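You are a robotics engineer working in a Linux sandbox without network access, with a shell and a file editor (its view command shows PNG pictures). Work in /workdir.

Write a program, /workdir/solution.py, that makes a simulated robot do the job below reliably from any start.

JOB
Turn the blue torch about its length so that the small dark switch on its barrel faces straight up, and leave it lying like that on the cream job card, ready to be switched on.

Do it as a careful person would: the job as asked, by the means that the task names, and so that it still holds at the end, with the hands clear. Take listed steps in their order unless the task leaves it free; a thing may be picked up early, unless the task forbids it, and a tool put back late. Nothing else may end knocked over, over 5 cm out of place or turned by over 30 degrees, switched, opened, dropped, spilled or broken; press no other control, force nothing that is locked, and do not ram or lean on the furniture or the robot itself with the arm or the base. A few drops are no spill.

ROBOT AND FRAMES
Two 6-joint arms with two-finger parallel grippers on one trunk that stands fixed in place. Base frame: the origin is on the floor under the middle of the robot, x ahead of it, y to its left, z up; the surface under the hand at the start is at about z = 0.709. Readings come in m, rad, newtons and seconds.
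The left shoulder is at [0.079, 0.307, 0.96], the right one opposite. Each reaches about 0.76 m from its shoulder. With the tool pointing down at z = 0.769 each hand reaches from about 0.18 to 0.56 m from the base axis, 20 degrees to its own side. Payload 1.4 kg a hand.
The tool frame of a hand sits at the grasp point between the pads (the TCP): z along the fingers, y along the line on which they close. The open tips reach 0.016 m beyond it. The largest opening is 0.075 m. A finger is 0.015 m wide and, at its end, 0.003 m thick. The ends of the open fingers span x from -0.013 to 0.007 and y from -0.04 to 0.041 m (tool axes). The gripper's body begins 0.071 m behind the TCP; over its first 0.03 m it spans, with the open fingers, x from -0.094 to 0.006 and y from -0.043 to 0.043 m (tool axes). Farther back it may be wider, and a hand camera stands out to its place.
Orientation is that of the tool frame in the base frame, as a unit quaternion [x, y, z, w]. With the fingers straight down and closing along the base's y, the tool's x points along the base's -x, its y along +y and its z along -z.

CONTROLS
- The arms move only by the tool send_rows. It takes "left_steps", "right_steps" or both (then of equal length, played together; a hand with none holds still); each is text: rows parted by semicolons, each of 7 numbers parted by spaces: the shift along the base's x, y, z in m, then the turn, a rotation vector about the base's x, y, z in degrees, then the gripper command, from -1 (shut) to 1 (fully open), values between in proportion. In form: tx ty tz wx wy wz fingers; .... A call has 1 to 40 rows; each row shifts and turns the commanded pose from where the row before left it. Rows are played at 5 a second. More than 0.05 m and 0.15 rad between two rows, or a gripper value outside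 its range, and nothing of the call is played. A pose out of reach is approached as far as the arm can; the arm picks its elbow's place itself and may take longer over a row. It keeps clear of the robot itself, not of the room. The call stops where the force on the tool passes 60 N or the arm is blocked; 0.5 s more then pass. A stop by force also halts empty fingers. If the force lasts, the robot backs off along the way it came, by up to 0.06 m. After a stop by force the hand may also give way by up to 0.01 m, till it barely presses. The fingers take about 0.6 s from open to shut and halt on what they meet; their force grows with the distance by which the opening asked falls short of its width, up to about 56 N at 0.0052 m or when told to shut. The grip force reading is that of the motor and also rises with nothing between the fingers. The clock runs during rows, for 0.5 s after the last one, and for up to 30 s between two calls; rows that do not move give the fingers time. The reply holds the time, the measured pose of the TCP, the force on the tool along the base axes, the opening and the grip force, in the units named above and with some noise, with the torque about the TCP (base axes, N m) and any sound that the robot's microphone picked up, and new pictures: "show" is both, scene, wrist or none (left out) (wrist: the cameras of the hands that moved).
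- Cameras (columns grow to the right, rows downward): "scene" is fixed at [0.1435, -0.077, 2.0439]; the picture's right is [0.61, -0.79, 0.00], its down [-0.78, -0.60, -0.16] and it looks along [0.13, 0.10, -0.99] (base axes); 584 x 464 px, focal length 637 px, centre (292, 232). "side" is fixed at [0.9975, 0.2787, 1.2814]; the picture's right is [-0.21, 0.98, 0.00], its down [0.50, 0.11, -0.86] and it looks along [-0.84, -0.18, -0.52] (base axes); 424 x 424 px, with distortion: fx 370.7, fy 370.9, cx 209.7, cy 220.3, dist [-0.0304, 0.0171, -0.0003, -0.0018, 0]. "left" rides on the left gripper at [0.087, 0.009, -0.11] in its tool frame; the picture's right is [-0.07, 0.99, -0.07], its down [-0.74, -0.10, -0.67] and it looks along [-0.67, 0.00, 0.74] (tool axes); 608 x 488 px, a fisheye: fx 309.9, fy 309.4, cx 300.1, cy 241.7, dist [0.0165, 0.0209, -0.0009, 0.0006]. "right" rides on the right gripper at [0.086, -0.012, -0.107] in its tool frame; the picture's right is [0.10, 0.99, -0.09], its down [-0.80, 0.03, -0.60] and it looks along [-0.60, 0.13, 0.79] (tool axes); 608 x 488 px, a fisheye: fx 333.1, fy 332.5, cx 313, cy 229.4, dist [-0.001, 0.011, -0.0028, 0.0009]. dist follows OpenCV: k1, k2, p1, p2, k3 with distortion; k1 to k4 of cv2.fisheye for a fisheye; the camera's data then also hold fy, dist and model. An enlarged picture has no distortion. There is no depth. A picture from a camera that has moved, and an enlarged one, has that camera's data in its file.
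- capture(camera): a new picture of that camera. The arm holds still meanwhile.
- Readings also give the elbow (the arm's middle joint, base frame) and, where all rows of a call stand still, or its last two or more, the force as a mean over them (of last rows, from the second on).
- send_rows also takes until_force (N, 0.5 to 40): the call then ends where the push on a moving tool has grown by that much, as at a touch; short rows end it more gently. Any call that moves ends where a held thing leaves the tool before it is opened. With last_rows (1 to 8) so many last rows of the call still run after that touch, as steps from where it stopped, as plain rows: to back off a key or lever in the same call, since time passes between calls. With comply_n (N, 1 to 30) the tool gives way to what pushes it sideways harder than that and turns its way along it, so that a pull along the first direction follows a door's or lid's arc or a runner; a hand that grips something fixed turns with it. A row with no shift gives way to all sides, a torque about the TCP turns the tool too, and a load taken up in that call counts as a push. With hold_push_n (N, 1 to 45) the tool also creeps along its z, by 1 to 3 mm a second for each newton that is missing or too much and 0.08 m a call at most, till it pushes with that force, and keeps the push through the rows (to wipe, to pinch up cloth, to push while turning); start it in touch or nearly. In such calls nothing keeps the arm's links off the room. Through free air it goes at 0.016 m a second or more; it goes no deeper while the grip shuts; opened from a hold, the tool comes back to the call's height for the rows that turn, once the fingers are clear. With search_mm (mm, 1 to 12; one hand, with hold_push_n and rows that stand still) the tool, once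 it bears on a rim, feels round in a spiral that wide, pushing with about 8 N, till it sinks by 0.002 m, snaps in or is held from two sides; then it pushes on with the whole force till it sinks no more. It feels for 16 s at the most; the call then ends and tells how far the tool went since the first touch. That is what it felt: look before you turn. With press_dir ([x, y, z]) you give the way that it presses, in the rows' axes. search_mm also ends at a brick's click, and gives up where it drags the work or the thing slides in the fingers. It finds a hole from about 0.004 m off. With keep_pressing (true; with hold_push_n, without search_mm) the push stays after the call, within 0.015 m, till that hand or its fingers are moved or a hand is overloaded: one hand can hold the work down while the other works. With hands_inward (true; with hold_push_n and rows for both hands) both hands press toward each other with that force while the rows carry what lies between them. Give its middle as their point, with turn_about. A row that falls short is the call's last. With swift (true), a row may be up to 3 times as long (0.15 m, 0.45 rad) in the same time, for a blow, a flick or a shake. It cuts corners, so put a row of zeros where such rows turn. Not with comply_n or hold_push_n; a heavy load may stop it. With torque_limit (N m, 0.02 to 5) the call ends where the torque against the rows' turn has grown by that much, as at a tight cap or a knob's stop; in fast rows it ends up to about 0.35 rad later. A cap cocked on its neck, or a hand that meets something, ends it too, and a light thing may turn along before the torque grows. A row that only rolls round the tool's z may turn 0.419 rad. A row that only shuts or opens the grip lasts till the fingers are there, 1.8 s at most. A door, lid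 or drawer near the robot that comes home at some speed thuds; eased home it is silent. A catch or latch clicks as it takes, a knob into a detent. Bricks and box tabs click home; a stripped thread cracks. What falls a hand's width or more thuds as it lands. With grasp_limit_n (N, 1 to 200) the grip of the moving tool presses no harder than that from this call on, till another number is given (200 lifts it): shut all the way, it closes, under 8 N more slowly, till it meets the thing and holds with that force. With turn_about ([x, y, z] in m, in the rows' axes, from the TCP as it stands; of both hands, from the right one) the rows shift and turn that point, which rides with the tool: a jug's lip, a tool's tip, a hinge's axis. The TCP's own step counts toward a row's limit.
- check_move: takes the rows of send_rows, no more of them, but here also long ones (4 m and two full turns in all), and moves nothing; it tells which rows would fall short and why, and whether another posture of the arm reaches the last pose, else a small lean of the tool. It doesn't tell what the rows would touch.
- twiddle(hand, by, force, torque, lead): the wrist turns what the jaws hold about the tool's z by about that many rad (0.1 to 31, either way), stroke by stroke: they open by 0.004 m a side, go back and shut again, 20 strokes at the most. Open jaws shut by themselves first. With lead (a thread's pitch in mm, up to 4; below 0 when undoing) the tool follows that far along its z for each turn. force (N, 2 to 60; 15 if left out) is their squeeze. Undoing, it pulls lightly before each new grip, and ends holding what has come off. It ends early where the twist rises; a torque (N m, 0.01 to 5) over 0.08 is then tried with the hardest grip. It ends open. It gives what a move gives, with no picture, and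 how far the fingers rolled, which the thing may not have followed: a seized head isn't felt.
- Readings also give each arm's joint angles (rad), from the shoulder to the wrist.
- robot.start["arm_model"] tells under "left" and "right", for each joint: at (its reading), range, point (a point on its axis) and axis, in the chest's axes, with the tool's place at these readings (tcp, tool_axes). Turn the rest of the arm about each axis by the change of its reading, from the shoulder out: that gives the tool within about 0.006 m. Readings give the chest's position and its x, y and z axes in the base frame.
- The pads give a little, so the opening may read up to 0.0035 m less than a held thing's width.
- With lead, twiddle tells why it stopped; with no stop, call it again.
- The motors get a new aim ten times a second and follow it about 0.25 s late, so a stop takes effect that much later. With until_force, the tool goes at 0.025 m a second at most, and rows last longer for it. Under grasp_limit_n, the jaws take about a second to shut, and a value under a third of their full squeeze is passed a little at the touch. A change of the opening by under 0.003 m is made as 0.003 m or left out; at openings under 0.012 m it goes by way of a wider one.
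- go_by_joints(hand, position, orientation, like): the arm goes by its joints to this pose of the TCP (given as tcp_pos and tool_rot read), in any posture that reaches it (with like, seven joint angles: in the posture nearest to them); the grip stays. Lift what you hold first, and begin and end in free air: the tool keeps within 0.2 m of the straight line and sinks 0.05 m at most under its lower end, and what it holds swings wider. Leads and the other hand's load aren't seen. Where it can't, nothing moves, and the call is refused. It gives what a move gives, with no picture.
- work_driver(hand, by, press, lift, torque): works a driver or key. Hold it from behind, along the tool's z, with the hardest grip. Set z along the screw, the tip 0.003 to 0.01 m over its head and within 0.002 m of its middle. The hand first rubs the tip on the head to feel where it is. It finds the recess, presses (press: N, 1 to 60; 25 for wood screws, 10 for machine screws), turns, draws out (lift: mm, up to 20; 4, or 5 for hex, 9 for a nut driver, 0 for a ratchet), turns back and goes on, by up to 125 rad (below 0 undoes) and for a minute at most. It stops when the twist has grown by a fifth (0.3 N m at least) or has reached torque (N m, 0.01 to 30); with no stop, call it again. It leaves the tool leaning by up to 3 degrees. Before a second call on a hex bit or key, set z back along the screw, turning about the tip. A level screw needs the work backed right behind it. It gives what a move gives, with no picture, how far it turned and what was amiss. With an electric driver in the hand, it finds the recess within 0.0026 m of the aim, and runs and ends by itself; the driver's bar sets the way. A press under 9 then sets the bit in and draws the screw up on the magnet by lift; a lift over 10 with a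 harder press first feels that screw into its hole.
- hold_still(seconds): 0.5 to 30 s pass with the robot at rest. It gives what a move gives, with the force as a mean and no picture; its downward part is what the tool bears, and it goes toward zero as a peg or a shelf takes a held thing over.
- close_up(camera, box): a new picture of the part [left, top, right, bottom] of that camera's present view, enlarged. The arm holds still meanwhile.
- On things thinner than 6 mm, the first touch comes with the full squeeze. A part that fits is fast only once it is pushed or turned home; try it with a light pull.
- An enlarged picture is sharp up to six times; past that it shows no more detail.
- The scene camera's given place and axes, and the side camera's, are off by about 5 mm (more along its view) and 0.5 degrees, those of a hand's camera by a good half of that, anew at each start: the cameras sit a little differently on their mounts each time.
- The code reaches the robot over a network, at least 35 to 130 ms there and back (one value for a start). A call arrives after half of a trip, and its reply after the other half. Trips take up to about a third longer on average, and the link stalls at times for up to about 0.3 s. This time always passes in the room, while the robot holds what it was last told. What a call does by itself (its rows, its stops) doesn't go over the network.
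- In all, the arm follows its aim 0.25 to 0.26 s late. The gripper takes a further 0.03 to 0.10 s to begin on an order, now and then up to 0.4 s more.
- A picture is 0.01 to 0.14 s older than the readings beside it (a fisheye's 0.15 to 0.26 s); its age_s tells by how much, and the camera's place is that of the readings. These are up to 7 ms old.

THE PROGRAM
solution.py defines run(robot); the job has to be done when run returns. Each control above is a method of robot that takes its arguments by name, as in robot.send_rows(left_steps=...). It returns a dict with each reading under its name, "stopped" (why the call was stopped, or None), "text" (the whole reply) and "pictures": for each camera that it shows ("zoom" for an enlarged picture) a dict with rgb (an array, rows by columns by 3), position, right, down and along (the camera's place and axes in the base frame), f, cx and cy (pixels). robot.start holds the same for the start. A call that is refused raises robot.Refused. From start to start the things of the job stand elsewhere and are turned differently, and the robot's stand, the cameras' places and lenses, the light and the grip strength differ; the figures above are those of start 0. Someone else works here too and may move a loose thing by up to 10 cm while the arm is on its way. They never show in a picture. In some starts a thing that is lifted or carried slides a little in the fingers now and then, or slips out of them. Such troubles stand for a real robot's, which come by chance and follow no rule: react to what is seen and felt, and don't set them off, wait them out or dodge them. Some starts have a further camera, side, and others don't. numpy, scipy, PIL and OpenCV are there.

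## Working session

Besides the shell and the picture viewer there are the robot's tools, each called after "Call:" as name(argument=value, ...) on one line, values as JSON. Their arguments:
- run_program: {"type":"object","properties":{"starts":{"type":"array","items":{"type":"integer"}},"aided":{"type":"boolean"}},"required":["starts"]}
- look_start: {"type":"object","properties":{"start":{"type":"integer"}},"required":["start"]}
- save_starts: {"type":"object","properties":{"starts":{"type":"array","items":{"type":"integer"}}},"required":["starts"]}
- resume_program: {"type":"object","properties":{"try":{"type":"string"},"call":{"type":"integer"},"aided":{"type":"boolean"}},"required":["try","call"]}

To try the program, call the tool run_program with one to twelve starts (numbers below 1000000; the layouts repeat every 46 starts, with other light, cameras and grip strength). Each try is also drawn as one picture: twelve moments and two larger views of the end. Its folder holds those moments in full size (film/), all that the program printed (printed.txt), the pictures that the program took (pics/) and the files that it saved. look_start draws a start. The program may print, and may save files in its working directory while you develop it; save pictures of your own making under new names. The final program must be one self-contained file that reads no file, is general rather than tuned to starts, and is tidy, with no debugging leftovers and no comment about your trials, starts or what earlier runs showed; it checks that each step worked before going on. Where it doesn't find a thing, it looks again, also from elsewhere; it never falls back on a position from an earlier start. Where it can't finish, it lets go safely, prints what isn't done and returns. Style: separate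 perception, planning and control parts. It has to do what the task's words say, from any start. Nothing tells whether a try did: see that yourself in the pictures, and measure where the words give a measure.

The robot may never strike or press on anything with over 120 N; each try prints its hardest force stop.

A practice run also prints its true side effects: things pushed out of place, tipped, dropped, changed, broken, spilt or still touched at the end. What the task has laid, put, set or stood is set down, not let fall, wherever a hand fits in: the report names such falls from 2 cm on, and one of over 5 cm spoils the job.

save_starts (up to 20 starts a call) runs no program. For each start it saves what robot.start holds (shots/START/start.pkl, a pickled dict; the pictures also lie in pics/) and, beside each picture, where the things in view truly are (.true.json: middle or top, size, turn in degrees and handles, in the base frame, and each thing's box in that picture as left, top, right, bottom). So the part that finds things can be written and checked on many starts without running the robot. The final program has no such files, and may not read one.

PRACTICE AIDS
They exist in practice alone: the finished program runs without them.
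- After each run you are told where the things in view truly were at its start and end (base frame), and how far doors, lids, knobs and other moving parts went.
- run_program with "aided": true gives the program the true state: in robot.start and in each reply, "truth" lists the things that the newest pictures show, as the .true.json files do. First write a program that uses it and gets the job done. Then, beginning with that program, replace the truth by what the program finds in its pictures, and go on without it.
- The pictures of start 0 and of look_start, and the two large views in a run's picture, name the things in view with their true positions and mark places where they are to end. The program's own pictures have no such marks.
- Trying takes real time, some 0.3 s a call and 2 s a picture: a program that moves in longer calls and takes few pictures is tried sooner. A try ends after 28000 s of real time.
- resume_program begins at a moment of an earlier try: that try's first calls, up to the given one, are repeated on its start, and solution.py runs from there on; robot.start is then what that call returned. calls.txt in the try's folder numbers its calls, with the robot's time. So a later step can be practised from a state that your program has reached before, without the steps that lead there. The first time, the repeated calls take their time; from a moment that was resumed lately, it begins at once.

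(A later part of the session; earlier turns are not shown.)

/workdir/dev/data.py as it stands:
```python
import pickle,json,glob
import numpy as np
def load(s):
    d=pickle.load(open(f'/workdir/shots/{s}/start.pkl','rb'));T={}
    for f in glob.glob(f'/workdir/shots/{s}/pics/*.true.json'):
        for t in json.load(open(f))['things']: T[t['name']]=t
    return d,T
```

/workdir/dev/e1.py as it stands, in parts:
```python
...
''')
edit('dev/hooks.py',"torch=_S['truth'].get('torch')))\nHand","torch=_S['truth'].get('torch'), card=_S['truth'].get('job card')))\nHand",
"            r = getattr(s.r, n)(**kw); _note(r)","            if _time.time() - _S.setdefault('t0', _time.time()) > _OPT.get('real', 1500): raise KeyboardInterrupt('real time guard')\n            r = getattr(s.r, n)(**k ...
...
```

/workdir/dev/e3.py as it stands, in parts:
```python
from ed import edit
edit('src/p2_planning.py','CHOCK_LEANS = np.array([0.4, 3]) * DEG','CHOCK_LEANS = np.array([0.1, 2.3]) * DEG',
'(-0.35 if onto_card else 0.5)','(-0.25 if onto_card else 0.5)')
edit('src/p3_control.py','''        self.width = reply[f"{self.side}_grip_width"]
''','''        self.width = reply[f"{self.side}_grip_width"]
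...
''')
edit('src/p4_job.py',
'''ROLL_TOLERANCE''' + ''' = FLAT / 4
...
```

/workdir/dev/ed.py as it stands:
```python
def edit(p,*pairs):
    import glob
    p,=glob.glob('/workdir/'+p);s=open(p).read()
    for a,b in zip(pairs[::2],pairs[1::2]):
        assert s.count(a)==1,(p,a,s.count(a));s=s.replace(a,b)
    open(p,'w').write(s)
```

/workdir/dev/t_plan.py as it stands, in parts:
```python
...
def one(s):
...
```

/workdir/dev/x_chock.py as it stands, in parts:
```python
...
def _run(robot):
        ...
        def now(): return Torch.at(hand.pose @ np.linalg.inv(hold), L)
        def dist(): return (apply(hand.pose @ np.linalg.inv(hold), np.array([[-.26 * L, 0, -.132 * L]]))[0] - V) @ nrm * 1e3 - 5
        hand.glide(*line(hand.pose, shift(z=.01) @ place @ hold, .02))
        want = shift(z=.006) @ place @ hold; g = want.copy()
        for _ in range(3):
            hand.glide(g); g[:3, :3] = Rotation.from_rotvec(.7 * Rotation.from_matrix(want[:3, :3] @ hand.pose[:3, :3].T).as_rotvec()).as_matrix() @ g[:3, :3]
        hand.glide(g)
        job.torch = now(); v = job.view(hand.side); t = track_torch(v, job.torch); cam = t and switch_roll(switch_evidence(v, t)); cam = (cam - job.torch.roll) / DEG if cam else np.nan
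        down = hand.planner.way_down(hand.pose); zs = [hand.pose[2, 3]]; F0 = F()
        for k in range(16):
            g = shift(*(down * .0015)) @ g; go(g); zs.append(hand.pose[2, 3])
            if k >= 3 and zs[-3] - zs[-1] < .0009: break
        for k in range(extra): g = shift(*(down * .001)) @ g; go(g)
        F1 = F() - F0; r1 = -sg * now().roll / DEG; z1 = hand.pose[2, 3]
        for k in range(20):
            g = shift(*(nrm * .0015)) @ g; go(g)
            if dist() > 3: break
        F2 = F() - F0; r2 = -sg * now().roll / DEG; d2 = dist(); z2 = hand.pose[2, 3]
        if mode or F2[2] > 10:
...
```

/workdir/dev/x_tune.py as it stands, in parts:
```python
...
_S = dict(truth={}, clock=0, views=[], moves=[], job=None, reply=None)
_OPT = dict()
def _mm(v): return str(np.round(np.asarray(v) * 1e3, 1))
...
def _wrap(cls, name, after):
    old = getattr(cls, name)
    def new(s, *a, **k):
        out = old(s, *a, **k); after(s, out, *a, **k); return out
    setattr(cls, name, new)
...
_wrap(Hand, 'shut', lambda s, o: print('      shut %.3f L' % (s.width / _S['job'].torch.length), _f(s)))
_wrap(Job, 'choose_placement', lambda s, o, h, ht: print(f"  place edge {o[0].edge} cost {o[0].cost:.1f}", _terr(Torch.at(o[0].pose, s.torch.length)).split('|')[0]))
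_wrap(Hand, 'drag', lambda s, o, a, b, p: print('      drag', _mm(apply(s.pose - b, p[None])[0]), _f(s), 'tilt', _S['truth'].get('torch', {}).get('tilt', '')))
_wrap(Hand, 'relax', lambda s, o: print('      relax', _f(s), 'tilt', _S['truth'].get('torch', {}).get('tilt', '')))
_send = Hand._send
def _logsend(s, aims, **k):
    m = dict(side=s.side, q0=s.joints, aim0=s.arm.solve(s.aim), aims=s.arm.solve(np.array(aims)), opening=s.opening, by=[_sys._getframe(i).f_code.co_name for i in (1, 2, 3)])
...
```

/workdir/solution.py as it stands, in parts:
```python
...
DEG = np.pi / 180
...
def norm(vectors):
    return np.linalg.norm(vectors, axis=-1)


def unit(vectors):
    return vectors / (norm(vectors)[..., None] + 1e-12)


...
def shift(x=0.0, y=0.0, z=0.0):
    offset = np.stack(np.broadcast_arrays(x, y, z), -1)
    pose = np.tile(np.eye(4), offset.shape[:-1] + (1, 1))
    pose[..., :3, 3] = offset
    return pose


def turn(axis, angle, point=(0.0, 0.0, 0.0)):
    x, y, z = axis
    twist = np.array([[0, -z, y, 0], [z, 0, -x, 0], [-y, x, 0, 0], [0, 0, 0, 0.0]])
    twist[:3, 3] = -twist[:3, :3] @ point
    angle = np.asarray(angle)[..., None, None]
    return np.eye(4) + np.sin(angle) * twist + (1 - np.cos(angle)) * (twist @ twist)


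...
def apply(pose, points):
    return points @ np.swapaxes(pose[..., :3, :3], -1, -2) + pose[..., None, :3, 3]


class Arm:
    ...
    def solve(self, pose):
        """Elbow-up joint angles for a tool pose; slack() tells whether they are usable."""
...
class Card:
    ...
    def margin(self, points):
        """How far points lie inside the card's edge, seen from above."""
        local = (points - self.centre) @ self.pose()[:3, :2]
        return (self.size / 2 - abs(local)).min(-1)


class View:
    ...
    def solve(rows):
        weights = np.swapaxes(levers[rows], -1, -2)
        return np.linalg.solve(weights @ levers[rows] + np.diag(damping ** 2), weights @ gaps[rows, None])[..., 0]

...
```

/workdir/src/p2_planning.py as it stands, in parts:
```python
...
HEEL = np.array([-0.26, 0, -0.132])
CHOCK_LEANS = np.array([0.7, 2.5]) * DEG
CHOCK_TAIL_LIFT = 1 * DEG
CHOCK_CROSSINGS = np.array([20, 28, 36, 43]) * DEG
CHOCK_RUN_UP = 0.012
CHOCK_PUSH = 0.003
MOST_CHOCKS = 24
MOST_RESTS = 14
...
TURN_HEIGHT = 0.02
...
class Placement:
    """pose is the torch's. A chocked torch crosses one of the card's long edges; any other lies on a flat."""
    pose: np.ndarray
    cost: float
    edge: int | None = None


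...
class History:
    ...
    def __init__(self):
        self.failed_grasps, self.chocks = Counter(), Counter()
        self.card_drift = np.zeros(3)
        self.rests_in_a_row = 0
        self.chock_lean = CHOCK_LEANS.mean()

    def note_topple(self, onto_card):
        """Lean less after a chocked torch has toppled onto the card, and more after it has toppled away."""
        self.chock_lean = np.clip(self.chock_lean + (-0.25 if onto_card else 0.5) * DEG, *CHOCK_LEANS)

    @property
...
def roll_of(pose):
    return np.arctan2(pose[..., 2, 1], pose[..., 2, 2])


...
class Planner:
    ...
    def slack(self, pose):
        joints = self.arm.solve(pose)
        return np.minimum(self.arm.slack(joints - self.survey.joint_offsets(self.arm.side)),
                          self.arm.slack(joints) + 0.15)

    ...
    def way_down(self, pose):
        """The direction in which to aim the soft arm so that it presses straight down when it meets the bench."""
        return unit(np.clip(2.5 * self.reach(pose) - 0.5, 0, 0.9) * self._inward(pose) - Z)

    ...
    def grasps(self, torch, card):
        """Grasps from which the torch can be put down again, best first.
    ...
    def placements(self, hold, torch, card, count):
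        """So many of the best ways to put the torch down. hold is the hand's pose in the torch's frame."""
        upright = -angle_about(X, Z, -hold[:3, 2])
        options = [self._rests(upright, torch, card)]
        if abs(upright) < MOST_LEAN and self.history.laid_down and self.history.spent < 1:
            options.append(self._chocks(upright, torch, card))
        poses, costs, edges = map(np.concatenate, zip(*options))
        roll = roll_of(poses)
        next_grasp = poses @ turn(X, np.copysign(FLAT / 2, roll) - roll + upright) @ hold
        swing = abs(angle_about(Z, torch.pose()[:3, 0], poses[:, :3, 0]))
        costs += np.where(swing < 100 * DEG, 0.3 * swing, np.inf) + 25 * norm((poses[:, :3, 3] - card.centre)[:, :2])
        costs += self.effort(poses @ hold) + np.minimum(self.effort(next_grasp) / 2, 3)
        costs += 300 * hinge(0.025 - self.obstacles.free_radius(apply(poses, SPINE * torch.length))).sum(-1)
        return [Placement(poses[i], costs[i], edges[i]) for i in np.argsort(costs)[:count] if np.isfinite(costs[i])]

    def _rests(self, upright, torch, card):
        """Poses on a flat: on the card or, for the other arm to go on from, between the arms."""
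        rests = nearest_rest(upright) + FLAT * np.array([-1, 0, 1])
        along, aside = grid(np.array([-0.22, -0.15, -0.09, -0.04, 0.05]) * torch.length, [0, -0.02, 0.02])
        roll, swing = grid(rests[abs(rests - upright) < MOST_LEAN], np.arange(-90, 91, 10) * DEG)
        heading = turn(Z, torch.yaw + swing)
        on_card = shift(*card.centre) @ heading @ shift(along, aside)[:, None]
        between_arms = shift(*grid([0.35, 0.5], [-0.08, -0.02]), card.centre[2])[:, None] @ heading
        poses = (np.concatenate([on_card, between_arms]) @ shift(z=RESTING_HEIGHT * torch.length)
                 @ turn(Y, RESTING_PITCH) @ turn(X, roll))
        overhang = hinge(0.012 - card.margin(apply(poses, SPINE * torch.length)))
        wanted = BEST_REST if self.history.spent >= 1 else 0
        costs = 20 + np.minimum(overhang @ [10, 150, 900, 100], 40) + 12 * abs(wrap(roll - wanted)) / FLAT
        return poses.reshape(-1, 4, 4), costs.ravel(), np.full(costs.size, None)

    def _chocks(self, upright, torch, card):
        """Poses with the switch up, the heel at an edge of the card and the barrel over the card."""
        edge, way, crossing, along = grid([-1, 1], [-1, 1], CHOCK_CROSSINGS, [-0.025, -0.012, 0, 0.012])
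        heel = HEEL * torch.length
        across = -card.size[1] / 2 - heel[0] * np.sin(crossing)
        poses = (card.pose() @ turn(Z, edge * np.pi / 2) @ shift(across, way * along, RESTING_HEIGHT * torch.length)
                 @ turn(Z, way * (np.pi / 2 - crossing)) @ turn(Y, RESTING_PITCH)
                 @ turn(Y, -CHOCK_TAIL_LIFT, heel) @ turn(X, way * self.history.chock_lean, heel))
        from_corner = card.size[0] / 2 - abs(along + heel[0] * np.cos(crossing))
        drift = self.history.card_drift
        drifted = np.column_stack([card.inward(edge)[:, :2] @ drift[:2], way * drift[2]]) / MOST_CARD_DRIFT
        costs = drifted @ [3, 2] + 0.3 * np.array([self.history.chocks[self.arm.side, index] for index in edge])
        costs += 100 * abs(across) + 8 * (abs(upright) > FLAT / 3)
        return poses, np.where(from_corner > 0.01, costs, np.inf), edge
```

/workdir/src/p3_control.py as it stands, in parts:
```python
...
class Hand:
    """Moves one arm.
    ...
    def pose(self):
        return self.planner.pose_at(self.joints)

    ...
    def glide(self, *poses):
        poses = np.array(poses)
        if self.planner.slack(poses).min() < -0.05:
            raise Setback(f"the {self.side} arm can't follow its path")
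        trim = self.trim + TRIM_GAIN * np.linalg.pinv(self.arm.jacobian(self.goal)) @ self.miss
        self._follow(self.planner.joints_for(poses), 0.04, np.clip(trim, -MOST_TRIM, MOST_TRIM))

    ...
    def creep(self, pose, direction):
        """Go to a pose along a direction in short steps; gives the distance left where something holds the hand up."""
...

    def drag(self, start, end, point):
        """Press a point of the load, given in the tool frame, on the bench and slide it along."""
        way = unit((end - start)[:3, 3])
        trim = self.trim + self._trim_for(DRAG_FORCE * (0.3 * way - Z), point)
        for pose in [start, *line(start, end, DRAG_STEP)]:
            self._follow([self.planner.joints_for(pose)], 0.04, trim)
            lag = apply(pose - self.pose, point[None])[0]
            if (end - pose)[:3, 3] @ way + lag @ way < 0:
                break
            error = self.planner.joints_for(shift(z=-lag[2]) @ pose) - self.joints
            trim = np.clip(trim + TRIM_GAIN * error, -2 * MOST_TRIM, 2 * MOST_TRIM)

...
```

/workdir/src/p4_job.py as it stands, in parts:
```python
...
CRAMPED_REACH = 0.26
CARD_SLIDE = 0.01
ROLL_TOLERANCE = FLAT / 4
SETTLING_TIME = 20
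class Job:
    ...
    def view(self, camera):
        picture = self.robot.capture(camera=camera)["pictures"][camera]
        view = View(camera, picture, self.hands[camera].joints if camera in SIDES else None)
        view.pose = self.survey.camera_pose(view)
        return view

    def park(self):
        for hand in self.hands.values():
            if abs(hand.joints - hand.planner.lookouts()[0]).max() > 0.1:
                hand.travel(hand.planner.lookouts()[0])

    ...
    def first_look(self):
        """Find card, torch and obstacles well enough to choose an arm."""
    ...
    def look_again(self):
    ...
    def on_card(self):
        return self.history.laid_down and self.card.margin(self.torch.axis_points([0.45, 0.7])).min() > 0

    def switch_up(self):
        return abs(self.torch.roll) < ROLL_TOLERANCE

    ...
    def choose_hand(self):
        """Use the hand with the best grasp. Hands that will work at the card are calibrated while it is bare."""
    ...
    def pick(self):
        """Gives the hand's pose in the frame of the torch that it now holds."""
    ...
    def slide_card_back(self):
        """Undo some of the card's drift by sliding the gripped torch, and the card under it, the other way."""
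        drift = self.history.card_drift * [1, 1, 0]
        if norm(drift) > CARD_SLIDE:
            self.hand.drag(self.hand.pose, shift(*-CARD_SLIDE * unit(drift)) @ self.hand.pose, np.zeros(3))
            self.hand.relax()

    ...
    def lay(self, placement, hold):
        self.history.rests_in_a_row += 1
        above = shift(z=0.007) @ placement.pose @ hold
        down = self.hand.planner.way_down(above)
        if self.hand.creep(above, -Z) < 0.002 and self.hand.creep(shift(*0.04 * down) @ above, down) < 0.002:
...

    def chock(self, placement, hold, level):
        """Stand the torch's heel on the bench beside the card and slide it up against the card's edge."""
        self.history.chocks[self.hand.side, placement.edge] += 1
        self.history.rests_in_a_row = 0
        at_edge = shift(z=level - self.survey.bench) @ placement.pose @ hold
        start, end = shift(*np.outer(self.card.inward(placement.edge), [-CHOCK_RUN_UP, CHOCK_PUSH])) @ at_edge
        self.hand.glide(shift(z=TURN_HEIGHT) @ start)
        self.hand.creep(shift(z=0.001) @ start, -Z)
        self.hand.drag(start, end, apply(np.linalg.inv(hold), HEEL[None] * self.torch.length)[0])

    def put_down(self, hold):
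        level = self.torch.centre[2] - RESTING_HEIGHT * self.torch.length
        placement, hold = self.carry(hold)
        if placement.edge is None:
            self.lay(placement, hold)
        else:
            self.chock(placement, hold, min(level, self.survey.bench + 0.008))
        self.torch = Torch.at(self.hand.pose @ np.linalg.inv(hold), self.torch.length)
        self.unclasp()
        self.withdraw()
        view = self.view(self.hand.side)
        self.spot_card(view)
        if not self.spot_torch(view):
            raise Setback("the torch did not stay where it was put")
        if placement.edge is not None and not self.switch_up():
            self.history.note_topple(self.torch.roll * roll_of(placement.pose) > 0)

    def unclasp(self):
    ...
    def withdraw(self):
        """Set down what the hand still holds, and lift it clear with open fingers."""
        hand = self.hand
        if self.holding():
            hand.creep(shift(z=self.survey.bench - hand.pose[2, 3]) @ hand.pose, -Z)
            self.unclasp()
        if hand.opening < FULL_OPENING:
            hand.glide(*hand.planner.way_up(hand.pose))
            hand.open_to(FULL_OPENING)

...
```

```bash
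cd /workdir && sed -n '1,81p;387,424p' src/p1_perception.py; cat dev/ed.py dev/build.sh
```

```text
# ======================================================================
# Perception
# ======================================================================

# Outline of the torch, in torch lengths: (distance from the lens, radius).
PROFILE = np.array([
    (0, 0), (0, 0.118), (0.012, 0.132), (0.225, 0.132), (0.26, 0.127), (0.365, 0.09),
    (0.85, 0.09), (0.87, 0.085), (0.895, 0.092), (0.98, 0.092), (0.997, 0.065), (1, 0)])
BARREL_RADIUS = 0.092
RESTING_HEIGHT = 0.119
RESTING_PITCH = 3 * DEG
USUAL_LENGTH = 0.165
USUAL_HAND_HEIGHT = 0.22
USUAL_CARD = np.array([0.148, 0.105])
SWITCH_SPAN = (0.41, 0.52)
ROLLS = np.arange(-180, 180, 2) * DEG
SEARCH_RADIUS = 1.0
RIM_HEIGHT = 0.036


@dataclass
class Torch:
    """Its x runs from lens to tail; roll is the switch's angle from straight up about x."""
    centre: np.ndarray
    yaw: float
    pitch: float
    length: float
    roll: float = 0.0

    @classmethod
    def at(cls, pose, length):
        yaw, pitch, roll = Rotation.from_matrix(pose[:3, :3]).as_euler("ZYX")
        return cls(pose[:3, 3], yaw, pitch, length, roll)

    def level_pose(self):
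        return shift(*self.centre) @ turn(Z, self.yaw) @ turn(Y, self.pitch)

    def pose(self):
        return self.level_pose() @ turn(X, self.roll)

    def axis_points(self, stations):
        return apply(self.level_pose(), np.outer(np.subtract(stations, 0.5) * self.length, X))

    def landmarks(self):
        return self.axis_points([0, 1])

    def is_near(self, other, distance):
        return norm(self.landmarks() - other.landmarks()).max() < distance and abs(wrap(self.roll - other.roll)) < 0.25


@dataclass
class Card:
    """Its x runs along the long side; it lies on the bench, so it also gives the bench's height."""
    centre: np.ndarray
    yaw: float
    size: np.ndarray

    @classmethod
    def between(cls, corners):
        """From four corners in the order of landmarks()."""
        along = (corners[0] + corners[3] - corners[1] - corners[2]) / 2
        across = (corners[0] + corners[1] - corners[2] - corners[3]) / 2
        return cls(corners.mean(0), np.arctan2(along[1], along[0]), norm(np.array([along, across])))

    def pose(self):
        return shift(*self.centre) @ turn(Z, self.yaw)

    def landmarks(self):
        signs = np.array([(1, 1, 0), (-1, 1, 0), (-1, -1, 0), (1, -1, 0)])
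        return apply(self.pose(), signs * np.append(self.size, 0) / 2)

    def inward(self, edge):
        """The direction onto the card across one of its long edges, which are called 1 and -1."""
        return np.multiply.outer(edge, self.pose()[:3, 1])

    def margin(self, points):
        """How far points lie inside the card's edge, seen from above."""
        local = (points - self.centre) @ self.pose()[:3, :2]
        return (self.size / 2 - abs(local)).min(-1)




def consensus(levers, gaps, damping, tolerance=0.0008, least=30):
    """A small move for which levers @ move matches most gaps. A hidden edge makes a gap too small, but none too large."""
    def solve(rows):
        weights = np.swapaxes(levers[rows], -1, -2)
        return np.linalg.solve(weights @ levers[rows] + np.diag(damping ** 2), weights @ gaps[rows, None])[..., 0]

    if len(gaps) < least:
        return None
    guesses = solve(np.random.default_rng(0).integers(len(gaps), size=(500, 4))) @ levers.T
    agree = abs(gaps - guesses) < tolerance
    best = agree[np.argmax(agree.sum(1) - (gaps > guesses + 2 * tolerance).sum(1) - abs(guesses).max(1) / tolerance)]
    return solve(best) if best.sum() >= least else None


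def track_card(view, expected):
    """The card where it lies within a centimetre of the expected place, from whichever of its edges show."""
    corners = expected.landmarks()
    sides = np.roll(corners, -1, axis=0) - corners
    points = np.concatenate(corners + np.linspace(0.08, 0.92, 40)[:, None, None] * sides)
    outward = np.tile(unit(np.cross(sides, Z)), (40, 1))
    steps = np.arange(-0.015, 0.015, 0.0004)
    pixels = view.project(points[:, None] + steps[:, None] * outward[:, None])
    brightest_beyond = np.maximum.accumulate(sample(view.light, pixels)[:, ::-1], axis=1)[:, ::-1]
    fall = brightest_beyond[:, :-4] - brightest_beyond[:, 4:]
    clear = (view.frames(pixels) & (sample(view.tint, pixels) < 0.14)).all(1)
    clear &= fall.max(1) > 0.3 * brightest_beyond[:, 0]
    gaps = steps[2:-2][fall.argmax(1)][clear]
    rays = points - view.pose[:3, 3]
    levers = np.column_stack([outward[:, :2], -(outward * rays).sum(1) / rays[:, 2],
                              np.cross(points - expected.centre, outward)[:, 2]])[clear]
    move = consensus(levers, gaps, np.array([0.1, 0.1, 0.7, 0.005]))
    if move is None:
        return None
    return replace(expected, centre=expected.centre + [*move[:2], 0], yaw=expected.yaw + move[3])


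def edit(p,*pairs):
    import glob
    p,=glob.glob('/workdir/'+p);s=open(p).read()
    for a,b in zip(pairs[::2],pairs[1::2]):
        assert s.count(a)==1,(p,a,s.count(a));s=s.replace(a,b)
    open(p,'w').write(s)
#!/bin/bash
# build.sh [hooks]
cd /workdir && cat src/p[0-9]_*.py > dev/sol.py
if [ -n "$1" ]; then cat dev/sol.py dev/$1.py > solution.py; fi
```

```bash
cd /workdir && cp -r src dev/src_v7 && cd dev && python - <<'E'
from ed import edit
edit('src/p2_planning.py',
"CHOCK_LEANS = np.array([0.7, 2.5]) * DEG\n","CHOCK_LEANS = np.array([-0.7, 3.1]) * DEG\n",
"CHOCK_RUN_UP = 0.012\nCHOCK_PUSH = 0.003\n","",
'''    """pose is the torch's. A chocked torch crosses one of the card's long edges; any other lies on a flat."""
    pose: np.ndarray
    cost: float
    edge: int | None = None
''','''    """pose is the torch's. A chock names the card's edge and the way, 1 or -1, that the torch rolls to lean on it."""
    pose: np.ndarray
    cost: float
    edge: int
    way: int
''',
'''        self.chock_lean = CHOCK_LEANS.mean()

    def note_topple(self, onto_card):
        """Lean less after a chocked torch has toppled onto the card, and more after it has toppled away."""
        self.chock_lean = np.clip(self.chock_lean + (-0.25 if onto_card else 0.5) * DEG, *CHOCK_LEANS)
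''','''        self.chock_leans = dict.fromkeys((1, -1), CHOCK_LEANS.mean())

    def note_topple(self, chock, roll):
        """Lean less after a chocked torch has toppled onto the card, and more after it has toppled away."""
        change = (-0.4 if roll * chock.way > 0 else 0.7) * DEG
        for way, share in ((chock.way, 1), (-chock.way, 0.5)):
            self.chock_leans[way] = np.clip(self.chock_leans[way] + share * change, *CHOCK_LEANS)
''',
"poses, costs, edges = map(np.concatenate, zip(*options))","poses, costs, kinds = map(np.concatenate, zip(*options))",
"Placement(poses[i], costs[i], edges[i])","Placement(poses[i], costs[i], *kinds[i])",
"np.full(costs.size, None)","np.zeros((costs.size, 2), int)",
"        heel = HEEL * torch.length\n","        heel, roll = HEEL * torch.length, [index * self.history.chock_leans[index] for index in way]\n",
"turn(X, way * self.history.chock_lean, heel)","turn(X, roll, heel)")
edit('src/p3_control.py',
"        if self.planner.slack(poses).min() < -0.05:\n","        if self.planner.slack(poses).min() < min(self.planner.slack(self.pose), 0) - 0.05:\n",
'''    def drag(self, start, end, point):
        """Press a point of the load, given in the tool frame, on the bench and slide it along."""''',
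'''    def drag(self, start, end, point, far_enough=lambda: False):
        """Press a point of the load, given in the tool frame, on the bench and slide it along."""''',
"lag @ way < 0:","lag @ way < 0 or far_enough():")
edit('src/p4_job.py',
"CARD_SLIDE = 0.01\n","CHOCK_STROKE = np.array([-0.012, 0.009])\nCHOCK_WATCH = 0.0045\nCARD_GIVE = 0.0012\nCARD_SLIDE = 0.01\nCARD_TWIST = 4 * DEG\n",
'''        drift = self.history.card_drift * [1, 1, 0]
        if norm(drift) > CARD_SLIDE:
            self.hand.drag(self.hand.pose, shift(*-CARD_SLIDE * unit(drift)) @ self.hand.pose, np.zeros(3))
''','''        *drift, yaw = self.history.card_drift
        if norm(drift) > CARD_SLIDE:
            start = self.hand.pose
            twist = turn(Z, -np.clip(yaw, -CARD_TWIST, CARD_TWIST), start[:3, 3])
            self.hand.drag(start, shift(*-CARD_SLIDE * unit(np.array(drift))) @ twist @ start, np.zeros(3))
''',
'''        """Stand the torch's heel on the bench beside the card and slide it up against the card's edge."""
        self.history.chocks[self.hand.side, placement.edge] += 1
        self.history.rests_in_a_row = 0
        at_edge = shift(z=level - self.survey.bench) @ placement.pose @ hold
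        start, end = shift(*np.outer(self.card.inward(placement.edge), [-CHOCK_RUN_UP, CHOCK_PUSH])) @ at_edge
        self.hand.glide(shift(z=TURN_HEIGHT) @ start)
        self.hand.creep(shift(z=0.001) @ start, -Z)
        self.hand.drag(start, end, apply(np.linalg.inv(hold), HEEL[None] * self.torch.length)[0])
''','''        """Stand the torch's heel on the bench beside the card and slide it on till the card is seen to give way."""
        hand, heel, inward = self.hand, HEEL[None] * self.torch.length, self.card.inward(placement.edge)
        at_edge, margins = shift(z=level - self.survey.bench) @ placement.pose @ hold, []

        def card_gives_way():
            if (at_edge - hand.pose)[:3, 3] @ inward < CHOCK_WATCH:
                if card := track_card(self.view(hand.side), self.card):
                    margins.extend(card.margin(apply(placement.pose, heel)))
            return len(margins) > 1 and margins[0] - margins[-1] > CARD_GIVE

        self.history.chocks[hand.side, placement.edge] += 1
        self.history.rests_in_a_row = 0
        start, end = shift(*np.outer(inward, CHOCK_STROKE)) @ at_edge
        hand.glide(shift(z=TURN_HEIGHT) @ start)
        hand.creep(shift(z=0.001) @ start, -Z)
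        hand.drag(start, end, apply(np.linalg.inv(hold), heel)[0], card_gives_way)
''',
'''        if placement.edge is None:
            self.lay(placement, hold)
        else:
            self.chock(placement, hold, min(level, self.survey.bench + 0.008))
''','''        if placement.edge:
            self.chock(placement, hold, min(level, self.survey.bench + 0.008))
        else:
            self.lay(placement, hold)
''',
'''        if placement.edge is not None and not self.switch_up():
            self.history.note_topple(self.torch.roll * roll_of(placement.pose) > 0)
''','''        if placement.edge and not self.switch_up():
            self.history.note_topple(placement, self.torch.roll)
''',
'''            hand.creep(shift(z=self.survey.bench - hand.pose[2, 3]) @ hand.pose, -Z)
''','''            down = hand.planner.way_down(hand.pose)
            hand.creep(shift(*down * (self.survey.bench - hand.pose[2, 3]) / down[2]) @ hand.pose, down)
''')
edit('dev/hooks.py',
'''print(f"  place edge {o[0].edge} cost''','''print(f"  place edge {o[0].edge or None} way {o[0].way} cost''',
"lambda s, o, a, b, p: print('      drag'","lambda s, o, a, b, p, *k: print('      drag' if k else '      slide'",
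"_send = Hand._send\n",'''_tc = track_card
def track_card(v, c):
    o = _tc(v, c); f = _sys._getframe(1)
    if f.f_code.co_name == 'card_gives_way':
        l = f.f_locals; T = _S['truth'].get('job card'); h = apply(l['placement'].pose, l['heel'])
        print('      give at %.1f seen %s true %s' % ((l['hand'].pose - l['at_edge'])[:3, 3] @ l['inward'] * 1e3, o and '%.1f' % (-o.margin(h)[0] * 1e3), T and '%.1f' % ((T['centre'] - c.centre) @ l['inward'] * 1e3)))
    return o
_wrap(Job, 'unclasp', lambda s, o: print('      open tilt', _S['truth'].get('torch', {}).get('tilt', ''), 'jump', _mm((_S['moves'][-1]['pose'] - _S['moves'][-2]['pose'])[:3, 3] @ s.hand.pose[:3, :3])))
_send = Hand._send
''')
E
cat > tune_body.py <<'E'

def _tilt(): return _S['truth']['torch']['tilt']
MOST_CARD_DRIFT = np.array([.06, .7]); MOST_RESTS = 1000
def _run(robot, N=22):
    global MOST_CHOCKS
    MOST_CHOCKS = 1000; _OPT.update(keep=50, real=1700)
    job = Job(robot); job.first_look(); ok = True
    for k in range(2 * N):
        if job.history.chocks.total() >= N: break
        try:
            if not ok: job.withdraw(); job.look_again()
            ok = False; up = job.on_card() and job.switch_up()
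            if up:
                job.choose_grasp = lambda: next(g for g in job.hand.planner.grasps(job.torch, job.card) if g.lean == 0)
                try: job.pick()
                finally: del job.choose_grasp
                job.torch = replace(job.torch, roll=0); hold = np.linalg.solve(job.torch.pose(), job.hand.pose)
            else: job.choose_hand(); hold = job.pick()
            job.put_down(hold); ok = True
        except (Setback, robot.Refused, StopIteration) as e: print('Setback', e)
    job.withdraw(); job.park(); print('drift', job.history.card_drift)
E
cat > t_seq.py <<'E'
import sys,re,glob,numpy as np
def attempts(f):
    A=[];a=None;g=None
    for l in open(f).read().split('\n'):
        w=l.split()
        if l.startswith('grasp'): g=w
        elif l.startswith('P '): P=eval(l[2:])
        elif 'place edge' in l: a=dict(edge=w[2],way=int(w[4]),lean=int(w[4])*float(w[-1]),give=[],vertex=g[5]=='0' or g[9]=='0.17',**locals().get('P',{})) if w[2]!='None' else None
        elif a and 'give at' in l: a['give'].append([float(x) if x!='None' else np.nan for x in (w[2],w[4],w[6])])
        elif a and 'relax' in l and w[-1].isdigit(): a['t']=a['way']*(18-int(w[-1]))
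        elif a and 'open tilt' in l and 't' in a:
            a['end']=a['way']*(18-int(w[2]));a['jump']=np.array(l.split('[')[1].strip(' ]').split(),float);A.append(a)
        elif a and 'end' in a and l.startswith('[') and (m:=re.search(r'tilt (\d+)',l)): a['end']=a['way']*(18-int(m[1]));a=None
        elif l.startswith('Setback'): a=None
    for a in A: a['out']=0 if abs(a['end'])<8 else int(np.sign(a['end']));a['start']=int(re.search(r'start(\d+)',f)[1])
    return A
def files(runs): return [f for r in runs.split(',') for f in sorted(glob.glob(f'/workdir/runs/{r.replace(":","_start") if ":" in r else r+"_*"}/printed.txt'))]
if __name__=='__main__':
    R=[]
    for f in files(sys.argv[1]):
        A=attempts(f);R+=A
        if len(sys.argv)==2: print(f.split('/')[-2],' '.join(f"{'v'*a['vertex']}{a['lean']:.1f}/{a['t']}{'-=+'[a['out']+1]}{a['end'] if a['out']==0 else ''}" for a in A))
    if len(sys.argv)>2:
        for k in sys.argv[2].split(';'):
            V=[eval(k,dict(r,np=np)) for r in R]
            def f(v):
                o=np.array([r['out'] for r,x in zip(R,V) if x==v]);return f"{v}: {(o==-1).sum()}/{(o==0).sum()}/{(o==1).sum()} ({(o==0).mean()*100:.0f}%)"
            print(k,' | '.join(f(v) for v in sorted(set(V))))
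E
cat hooks.py tune_body.py > x_tune.py; ./build.sh x_tune; python -c "import ast;ast.parse(open('/workdir/solution.py').read())"
```

```text
(no output)
```

Call:
run_program(starts=[21,33,34,60], aided=true)

```text
start 21: the program ran to its end; ended at 106 s after 63 calls; force stops 0; side effects: none; picture: runs/032_start21/film.png
truly, at the start (base frame, m): torch middle [0.333, 0.095, 0.801], turned -174.0 degrees; job card middle [0.314, -0.073, 0.778], turned 143.0 degrees; shaft blank middle [0.361, 0.173, 0.786], turned -85.0 degrees; dark green tray middle [0.377, 0.231, 0.793], turned -175.0 degrees; shaft blank middle [0.589, -0.257, 0.976], turned 6.0 degrees; shaft blank middle [0.595, -0.245, 0.972], turned 8.0 degrees; shaft blank middle [0.61, -0.207, 0.975], turned -169.0 degrees; shaft blank middle [0.609, -0.255, 0.967], turned 4.0 degrees; shaft blank middle [0.622, -0.242, 0.964], turned -2.0 degrees; shaft blank middle [0.63, -0.264, 0.967], turned 3.0 degrees; driving dog middle [0.478, -0.363, 0.784], turned 153.0 degrees; shaft blank middle [0.639, -0.281, 0.968], turned -4.0 degrees; shaft blank middle [0.664, -0.242, 0.962], turned -2.0 degrees; dog thumb screw middle [0.514, -0.381, 0.784], turned to 0.0 degrees (shut 0.0, open 810.0); shaft blank middle [0.651, -0.286, 0.961], turned -5.0 degrees; shaft blank middle [0.669, -0.278, 0.961], turned -5.0 degrees
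truly, at the end (base frame, m): torch middle [0.308, -0.077, 0.801], turned 175.0 degrees; job card middle [0.313, -0.073, 0.778], turned 143.0 degrees; shaft blank middle [0.361, 0.173, 0.786], turned -85.0 degrees; dark green tray middle [0.377, 0.231, 0.793], turned -175.0 degrees; red parts bin middle [0.472, 0.441, 0.806], turned -173.0 degrees; steel shaft stand middle [0.416, 0.551, 0.798], turned 146.0 degrees; driving dog middle [0.478, -0.363, 0.784], turned 153.0 degrees; dog thumb screw middle [0.514, -0.381, 0.784], turned to 0.0 degrees (shut 0.0, open 810.0); shaft blank middle [0.679, -0.269, 0.968], turned -8.0 degrees
truly, parts that move: dog thumb screw turns from 0 (shut) to 810 (open) degrees: 0 at the start, 0 to 0 on the way, 0 at the end; feed handwheel turns from -720 (shut) to 720 (open) degrees: 0 at the start, 0 to 0 on the way, 0 at the end; dog screw stem slides from -1 (shut) to 3 (open) mm: -0 at the start, -0 to -0 on the way, -0 at the end; yellow gauge case lid turns from 0 (shut) to 110 (open) degrees: -0 at the start, -0 to -0 on the way, -0 at the end

start 33: the program ran to its end; ended at 111 s after 75 calls; force stops 0; side effects: none; picture: runs/032_start33/film.png
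truly, at the start (base frame, m): torch middle [0.594, 0.103, 0.768], turned -134.0 degrees; job card middle [0.634, -0.066, 0.714], turned -161.0 degrees; dark green tray middle [0.526, 0.183, 0.73], turned -136.0 degrees; shaft blank middle [0.548, 0.132, 0.723], turned -46.0 degrees; red parts bin middle [0.474, 0.402, 0.74], turned -149.0 degrees; steel shaft stand middle [0.422, 0.5, 0.733], turned -96.0 degrees
truly, at the end (base frame, m): torch middle [0.624, -0.07, 0.737], turned 166.0 degrees; job card middle [0.631, -0.07, 0.714], turned -162.0 degrees; shaft blank middle [0.548, 0.132, 0.723], turned -46.0 degrees; dark green tray middle [0.526, 0.183, 0.73], turned -136.0 degrees; steel shaft stand middle [0.422, 0.5, 0.733], turned -96.0 degrees; dog thumb screw middle [0.907, -0.18, 0.72], turned to 0.0 degrees (shut 0.0, open 810.0); shaft blank middle [0.929, -0.039, 0.882], turned -137.0 degrees; red parts bin middle [0.474, 0.402, 0.74], turned -149.0 degrees; shaft blank middle [0.928, -0.02, 0.888], turned -140.0 degrees; driving dog middle [0.907, -0.217, 0.72], turned -89.0 degrees; shaft blank middle [0.955, -0.042, 0.882], turned 34.0 degrees; shaft blank middle [0.94, 0.054, 0.882], turned 130.0 degrees; shaft blank middle [0.956, 0.011, 0.894], turned -134.0 degrees; shaft blank middle [0.965, -0.025, 0.892], turned 43.0 degrees; shaft blank middle [0.967, -0.038, 0.896], turned 41.0 degrees; comparator lever middle [0.497, 0.638, 0.826], turned to -0.0 degrees (shut 0.0, open 50.0)
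truly, parts that move: comparator plunger slides from 0 (shut) to 12 (open) mm: -0 at the start, -0 to -0 on the way, -0 at the end; green comparator button slides from 0 (shut) to 3 (open) mm: -0 at the start, -0 to -0 on the way, -0 at the end; comparator lever turns from 0 (shut) to 50 (open) degrees: -0 at the start, -0 to -0 on the way, -0 at the end; dog thumb screw turns from 0 (shut) to 810 (open) degrees: 0 at the start, 0 to 0 on the way, 0 at the end; yellow gauge case lid turns from 0 (shut) to 110 (open) degrees: -0 at the start, -0 to -0 on the way, -0 at the end; dog screw stem slides from 0 (shut) to 3 (open) mm: -0 at the start, -0 to -0 on the way, -0 at the end

start 34: the program ran to its end; ended at 110 s after 66 calls; force stops 0; side effects: none; picture: runs/032_start34/film.png
truly, at the start (base frame, m): torch middle [0.36, 0.033, 0.761], turned 174.0 degrees; job card middle [0.328, -0.12, 0.711], turned -99.0 degrees; shaft blank middle [0.365, 0.081, 0.719], turned -96.0 degrees; dark green tray middle [0.389, 0.129, 0.725], turned 174.0 degrees; dog thumb screw middle [0.39, -0.363, 0.717], turned to 0.0 degrees (shut 0.0, open 810.0); driving dog middle [0.357, -0.377, 0.717], turned -157.0 degrees; shaft blank middle [0.621, -0.341, 0.881], turned -28.0 degrees; shaft blank middle [0.611, -0.363, 0.875], turned -24.0 degrees; red parts bin middle [0.518, 0.295, 0.736], turned 177.0 degrees; ground shaft middle [0.637, -0.378, 0.837], turned 168.0 degrees; ground shaft middle [0.632, -0.401, 0.837], turned 168.0 degrees; ground shaft middle [0.628, -0.423, 0.837], turned 168.0 degrees; yellow hole plate middle [0.671, -0.351, 0.793], turned 168.0 degrees; shaft blank middle [0.366, -0.528, 0.715], turned 178.0 degrees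; ground shaft middle [0.665, -0.361, 0.837], turned 168.0 degrees; ground shaft middle [0.623, -0.445, 0.837], turned 168.0 degrees
truly, at the end (base frame, m): torch middle [0.319, -0.132, 0.734], turned -137.0 degrees; job card middle [0.328, -0.12, 0.711], turned -99.0 degrees; shaft blank middle [0.365, 0.081, 0.719], turned -96.0 degrees; dog thumb screw middle [0.39, -0.363, 0.717], turned to 0.0 degrees (shut 0.0, open 810.0); dog screw stem middle [0.38, -0.367, 0.717], slid to -0.0 (shut 0.0, open 0.003); driving dog middle [0.357, -0.377, 0.717], turned -157.0 degrees; dark green tray middle [0.389, 0.129, 0.725], turned 174.0 degrees; steel shaft stand middle [0.466, 0.409, 0.731], turned -137.0 degrees; yellow gauge case lid middle [0.644, -0.039, 0.739], turned to -0.0 degrees (shut 0.0, open 110.0); yellow gauge case middle [0.644, -0.038, 0.723], turned 164.0 degrees; shaft blank middle [0.621, -0.341, 0.881], turned -28.0 degrees; shaft blank middle [0.611, -0.363, 0.875], turned -24.0 degrees; red parts bin middle [0.518, 0.295, 0.736], turned 177.0 degrees; shaft blank middle [0.366, -0.528, 0.715], turned 178.0 degrees; ground shaft middle [0.637, -0.378, 0.837], turned 168.0 degrees; ground shaft middle [0.632, -0.401, 0.837], turned 168.0 degrees
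truly, parts that move: dog thumb screw turns from 0 (shut) to 810 (open) degrees: 0 at the start, 0 to 0 on the way, 0 at the end; yellow gauge case lid turns from 0 (shut) to 110 (open) degrees: -0 at the start, -0 to -0 on the way, -0 at the end; dog screw stem slides from 0 (shut) to 3 (open) mm: -0 at the start, -0 to -0 on the way, -0 at the end

start 60: the program ran to its end; ended at 172 s after 100 calls; force stops 0; side effects: none; picture: runs/032_start60/film.png
truly, at the start (base frame, m): torch middle [0.727, 0.108, 0.813], turned 178.0 degrees; job card middle [0.583, -0.094, 0.787], turned 67.0 degrees
truly, at the end (base frame, m): torch middle [0.578, -0.091, 0.813], turned 99.0 degrees; job card middle [0.577, -0.091, 0.787], turned 68.0 degrees; shaft blank middle [0.759, 0.188, 0.797], turned -95.0 degrees; dark green tray middle [0.786, 0.243, 0.804], turned 174.0 degrees; dog thumb screw middle [0.82, -0.302, 0.794], turned to 0.0 degrees (shut 0.0, open 810.0); driving dog middle [0.789, -0.329, 0.794], turned -138.0 degrees; feed handwheel middle [0.429, -0.747, 0.892], turned to 0.0 degrees (shut -720.0, open 720.0)
truly, parts that move: feed handwheel turns from -720 (shut) to 720 (open) degrees: 0 at the start, 0 to 0 on the way, 0 at the end; dog thumb screw turns from 0 (shut) to 810 (open) degrees: 0 at the start, 0 to 0 on the way, 0 at the end
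```

```bash
cd /workdir && grep -A30 Traceback runs/032_start21/printed.txt | tail -12 | cut -c1-200; cd dev; python - <<'E'
from ed import edit
edit('src/p2_planning.py',"np.inf), edge\n","np.inf), np.column_stack([edge, way])\n")
E
./build.sh x_tune; cat t_plan.py
```

```text
                   ~~~^^^^^^^^^^^^^^^^^^^^^^^^^^^^^^^
  File "solution.py", line 1408, in cost
    grasps = hand.planner.grasps(self.torch, self.card)
  File "solution.py", line 991, in grasps
    for onward in self.placements(turn(X, -torch.roll) @ pose, torch, card, 1):
                  ~~~~~~~~~~~~~~~^^^^^^^^^^^^^^^^^^^^^^^^^^^^^^^^^^^^^^^^^^^^^
  File "solution.py", line 1001, in placements
    poses, costs, kinds = map(np.concatenate, zip(*options))
    ^^^^^^^^^^^^^^^^^^^
ValueError: all the input arrays must have same number of dimensions, but the array at index 0 has 2 dimension(s) and the array at index 1 has 1 dimension(s)
clock 105.9 cpu 9 real 96 views 13 moves 48
                                                                                                                                                                                                        
import sys,time
from sol import *
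from data import load
from multiprocessing import Pool
def one(s):
    d,T=load(s);t=T['torch'];c=T['job card']
    arms={h:Arm(d,h) for h in SIDES};sv=Survey(arms,c['centre'][2]);L=t['size'][0]/1.012
    card=Card(np.array(c['centre']),c['yaw']*DEG,np.array(c['size'][:2]))
    to=Torch(np.array(t['centre'])-[0,0,.002],(t['yaw']+180)*DEG,3*DEG,L,(18-t['tilt'])*DEG)
    t0=time.time();ob=Obstacles(View('scene',d['pictures']['scene']),card,to);line_=f'{s:2d}'
    H=(ob.field==0).sum(2)-1;im=cv2.applyColorMap(np.uint8(np.sqrt(H/27)*255),cv2.COLORMAP_VIRIDIS);im=cv2.resize(im,None,fx=2,fy=2,interpolation=0)
    px=lambda P:np.int32((P-ob.corner)[:,1::-1]/ob.CELL*2)
    cv2.polylines(im,[px(card.landmarks())],True,(255,255,255));cv2.polylines(im,[px(to.landmarks())],True,(255,255,255),2)
    hist=History();PP={h:Planner(arms[h],sv,hist) for h in SIDES};cal={min(PP,key=lambda h:PP[h].reach(card.pose()))};nch=0
    for P in PP.values():P.obstacles=ob
    for k in range(6):
        B=[]
        for h,P in PP.items():
            gs=P.grasps(to,card)
            if gs:B.append((gs[0].cost+4*(h not in cal),h,P,gs[0]))
        if not B: line_+=' NONE';break
        _,h,P,G_=min(B);cal.add(h);g=G_.pose;hold=turn(X,-to.roll)@g;pl=G_.onward;e=Torch.at(pl.pose,L);G=to.level_pose()@g;H_=pl.pose@hold
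        line_+=f" |{h[0]} {G_.cost:4.1f} p{np.arcsin(g[0,2])/DEG:.0f}{'f' if g[0,0]>0 else ''} l{G_.lean/DEG:.0f} sw{wrap(e.yaw-to.yaw)/DEG:.0f} o{norm((e.centre-card.centre)[:2])*1e3:.0f} sl{P.slack(H_):.2f} r{e.roll/DEG:.0f}"
        hist.rests_in_a_row=1
        cv2.polylines(im,[px(e.landmarks())],True,(0,0,255) if pl.edge is None else (0,255,0),1)
        to=e
        if pl.edge is not None:
            line_+=f" E{pl.edge}";nch+=1;hist.chocks[h,pl.edge]+=1
            to=replace(e,roll=np.sign(e.roll)*18*DEG,pitch=3*DEG)
            if nch==2:break
    im=im[::-1,::-1].copy();cv2.putText(im,str(s),(3,14),0,.5,(255,255,255))
    return line_+f' t{time.time()-t0:.0f}',im
if __name__=='__main__':
    with Pool(4) as p:R=p.map(one,range(36))
    for l,_ in R:print(l)
    O=[i for _,i in R]
    cv2.imwrite('c.png',np.vstack([np.hstack(O[i:i+6]) for i in range(0,36,6)]))
```

```bash
cd /workdir/dev && sed -i "s/sv=Survey(arms,c\['centre'\]\[2\])/sv=Survey(arms);sv.values['bench'][0]=c['centre'][2]/; s/pl.edge is None/not pl.edge/; s/pl.edge is not None/pl.edge/" t_plan.py && python -c "
from t_plan import *
print(one(21)[0])"
```

```text
21 |r 26.4 p10 l0 sw-10 o7 sl0.92 r18 |r  3.7 p10 l18 sw10 o26 sl0.96 r-1 E-1 |r  3.9 p10 l-18 sw0 o26 sl0.96 r-1 E-1 t3
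```

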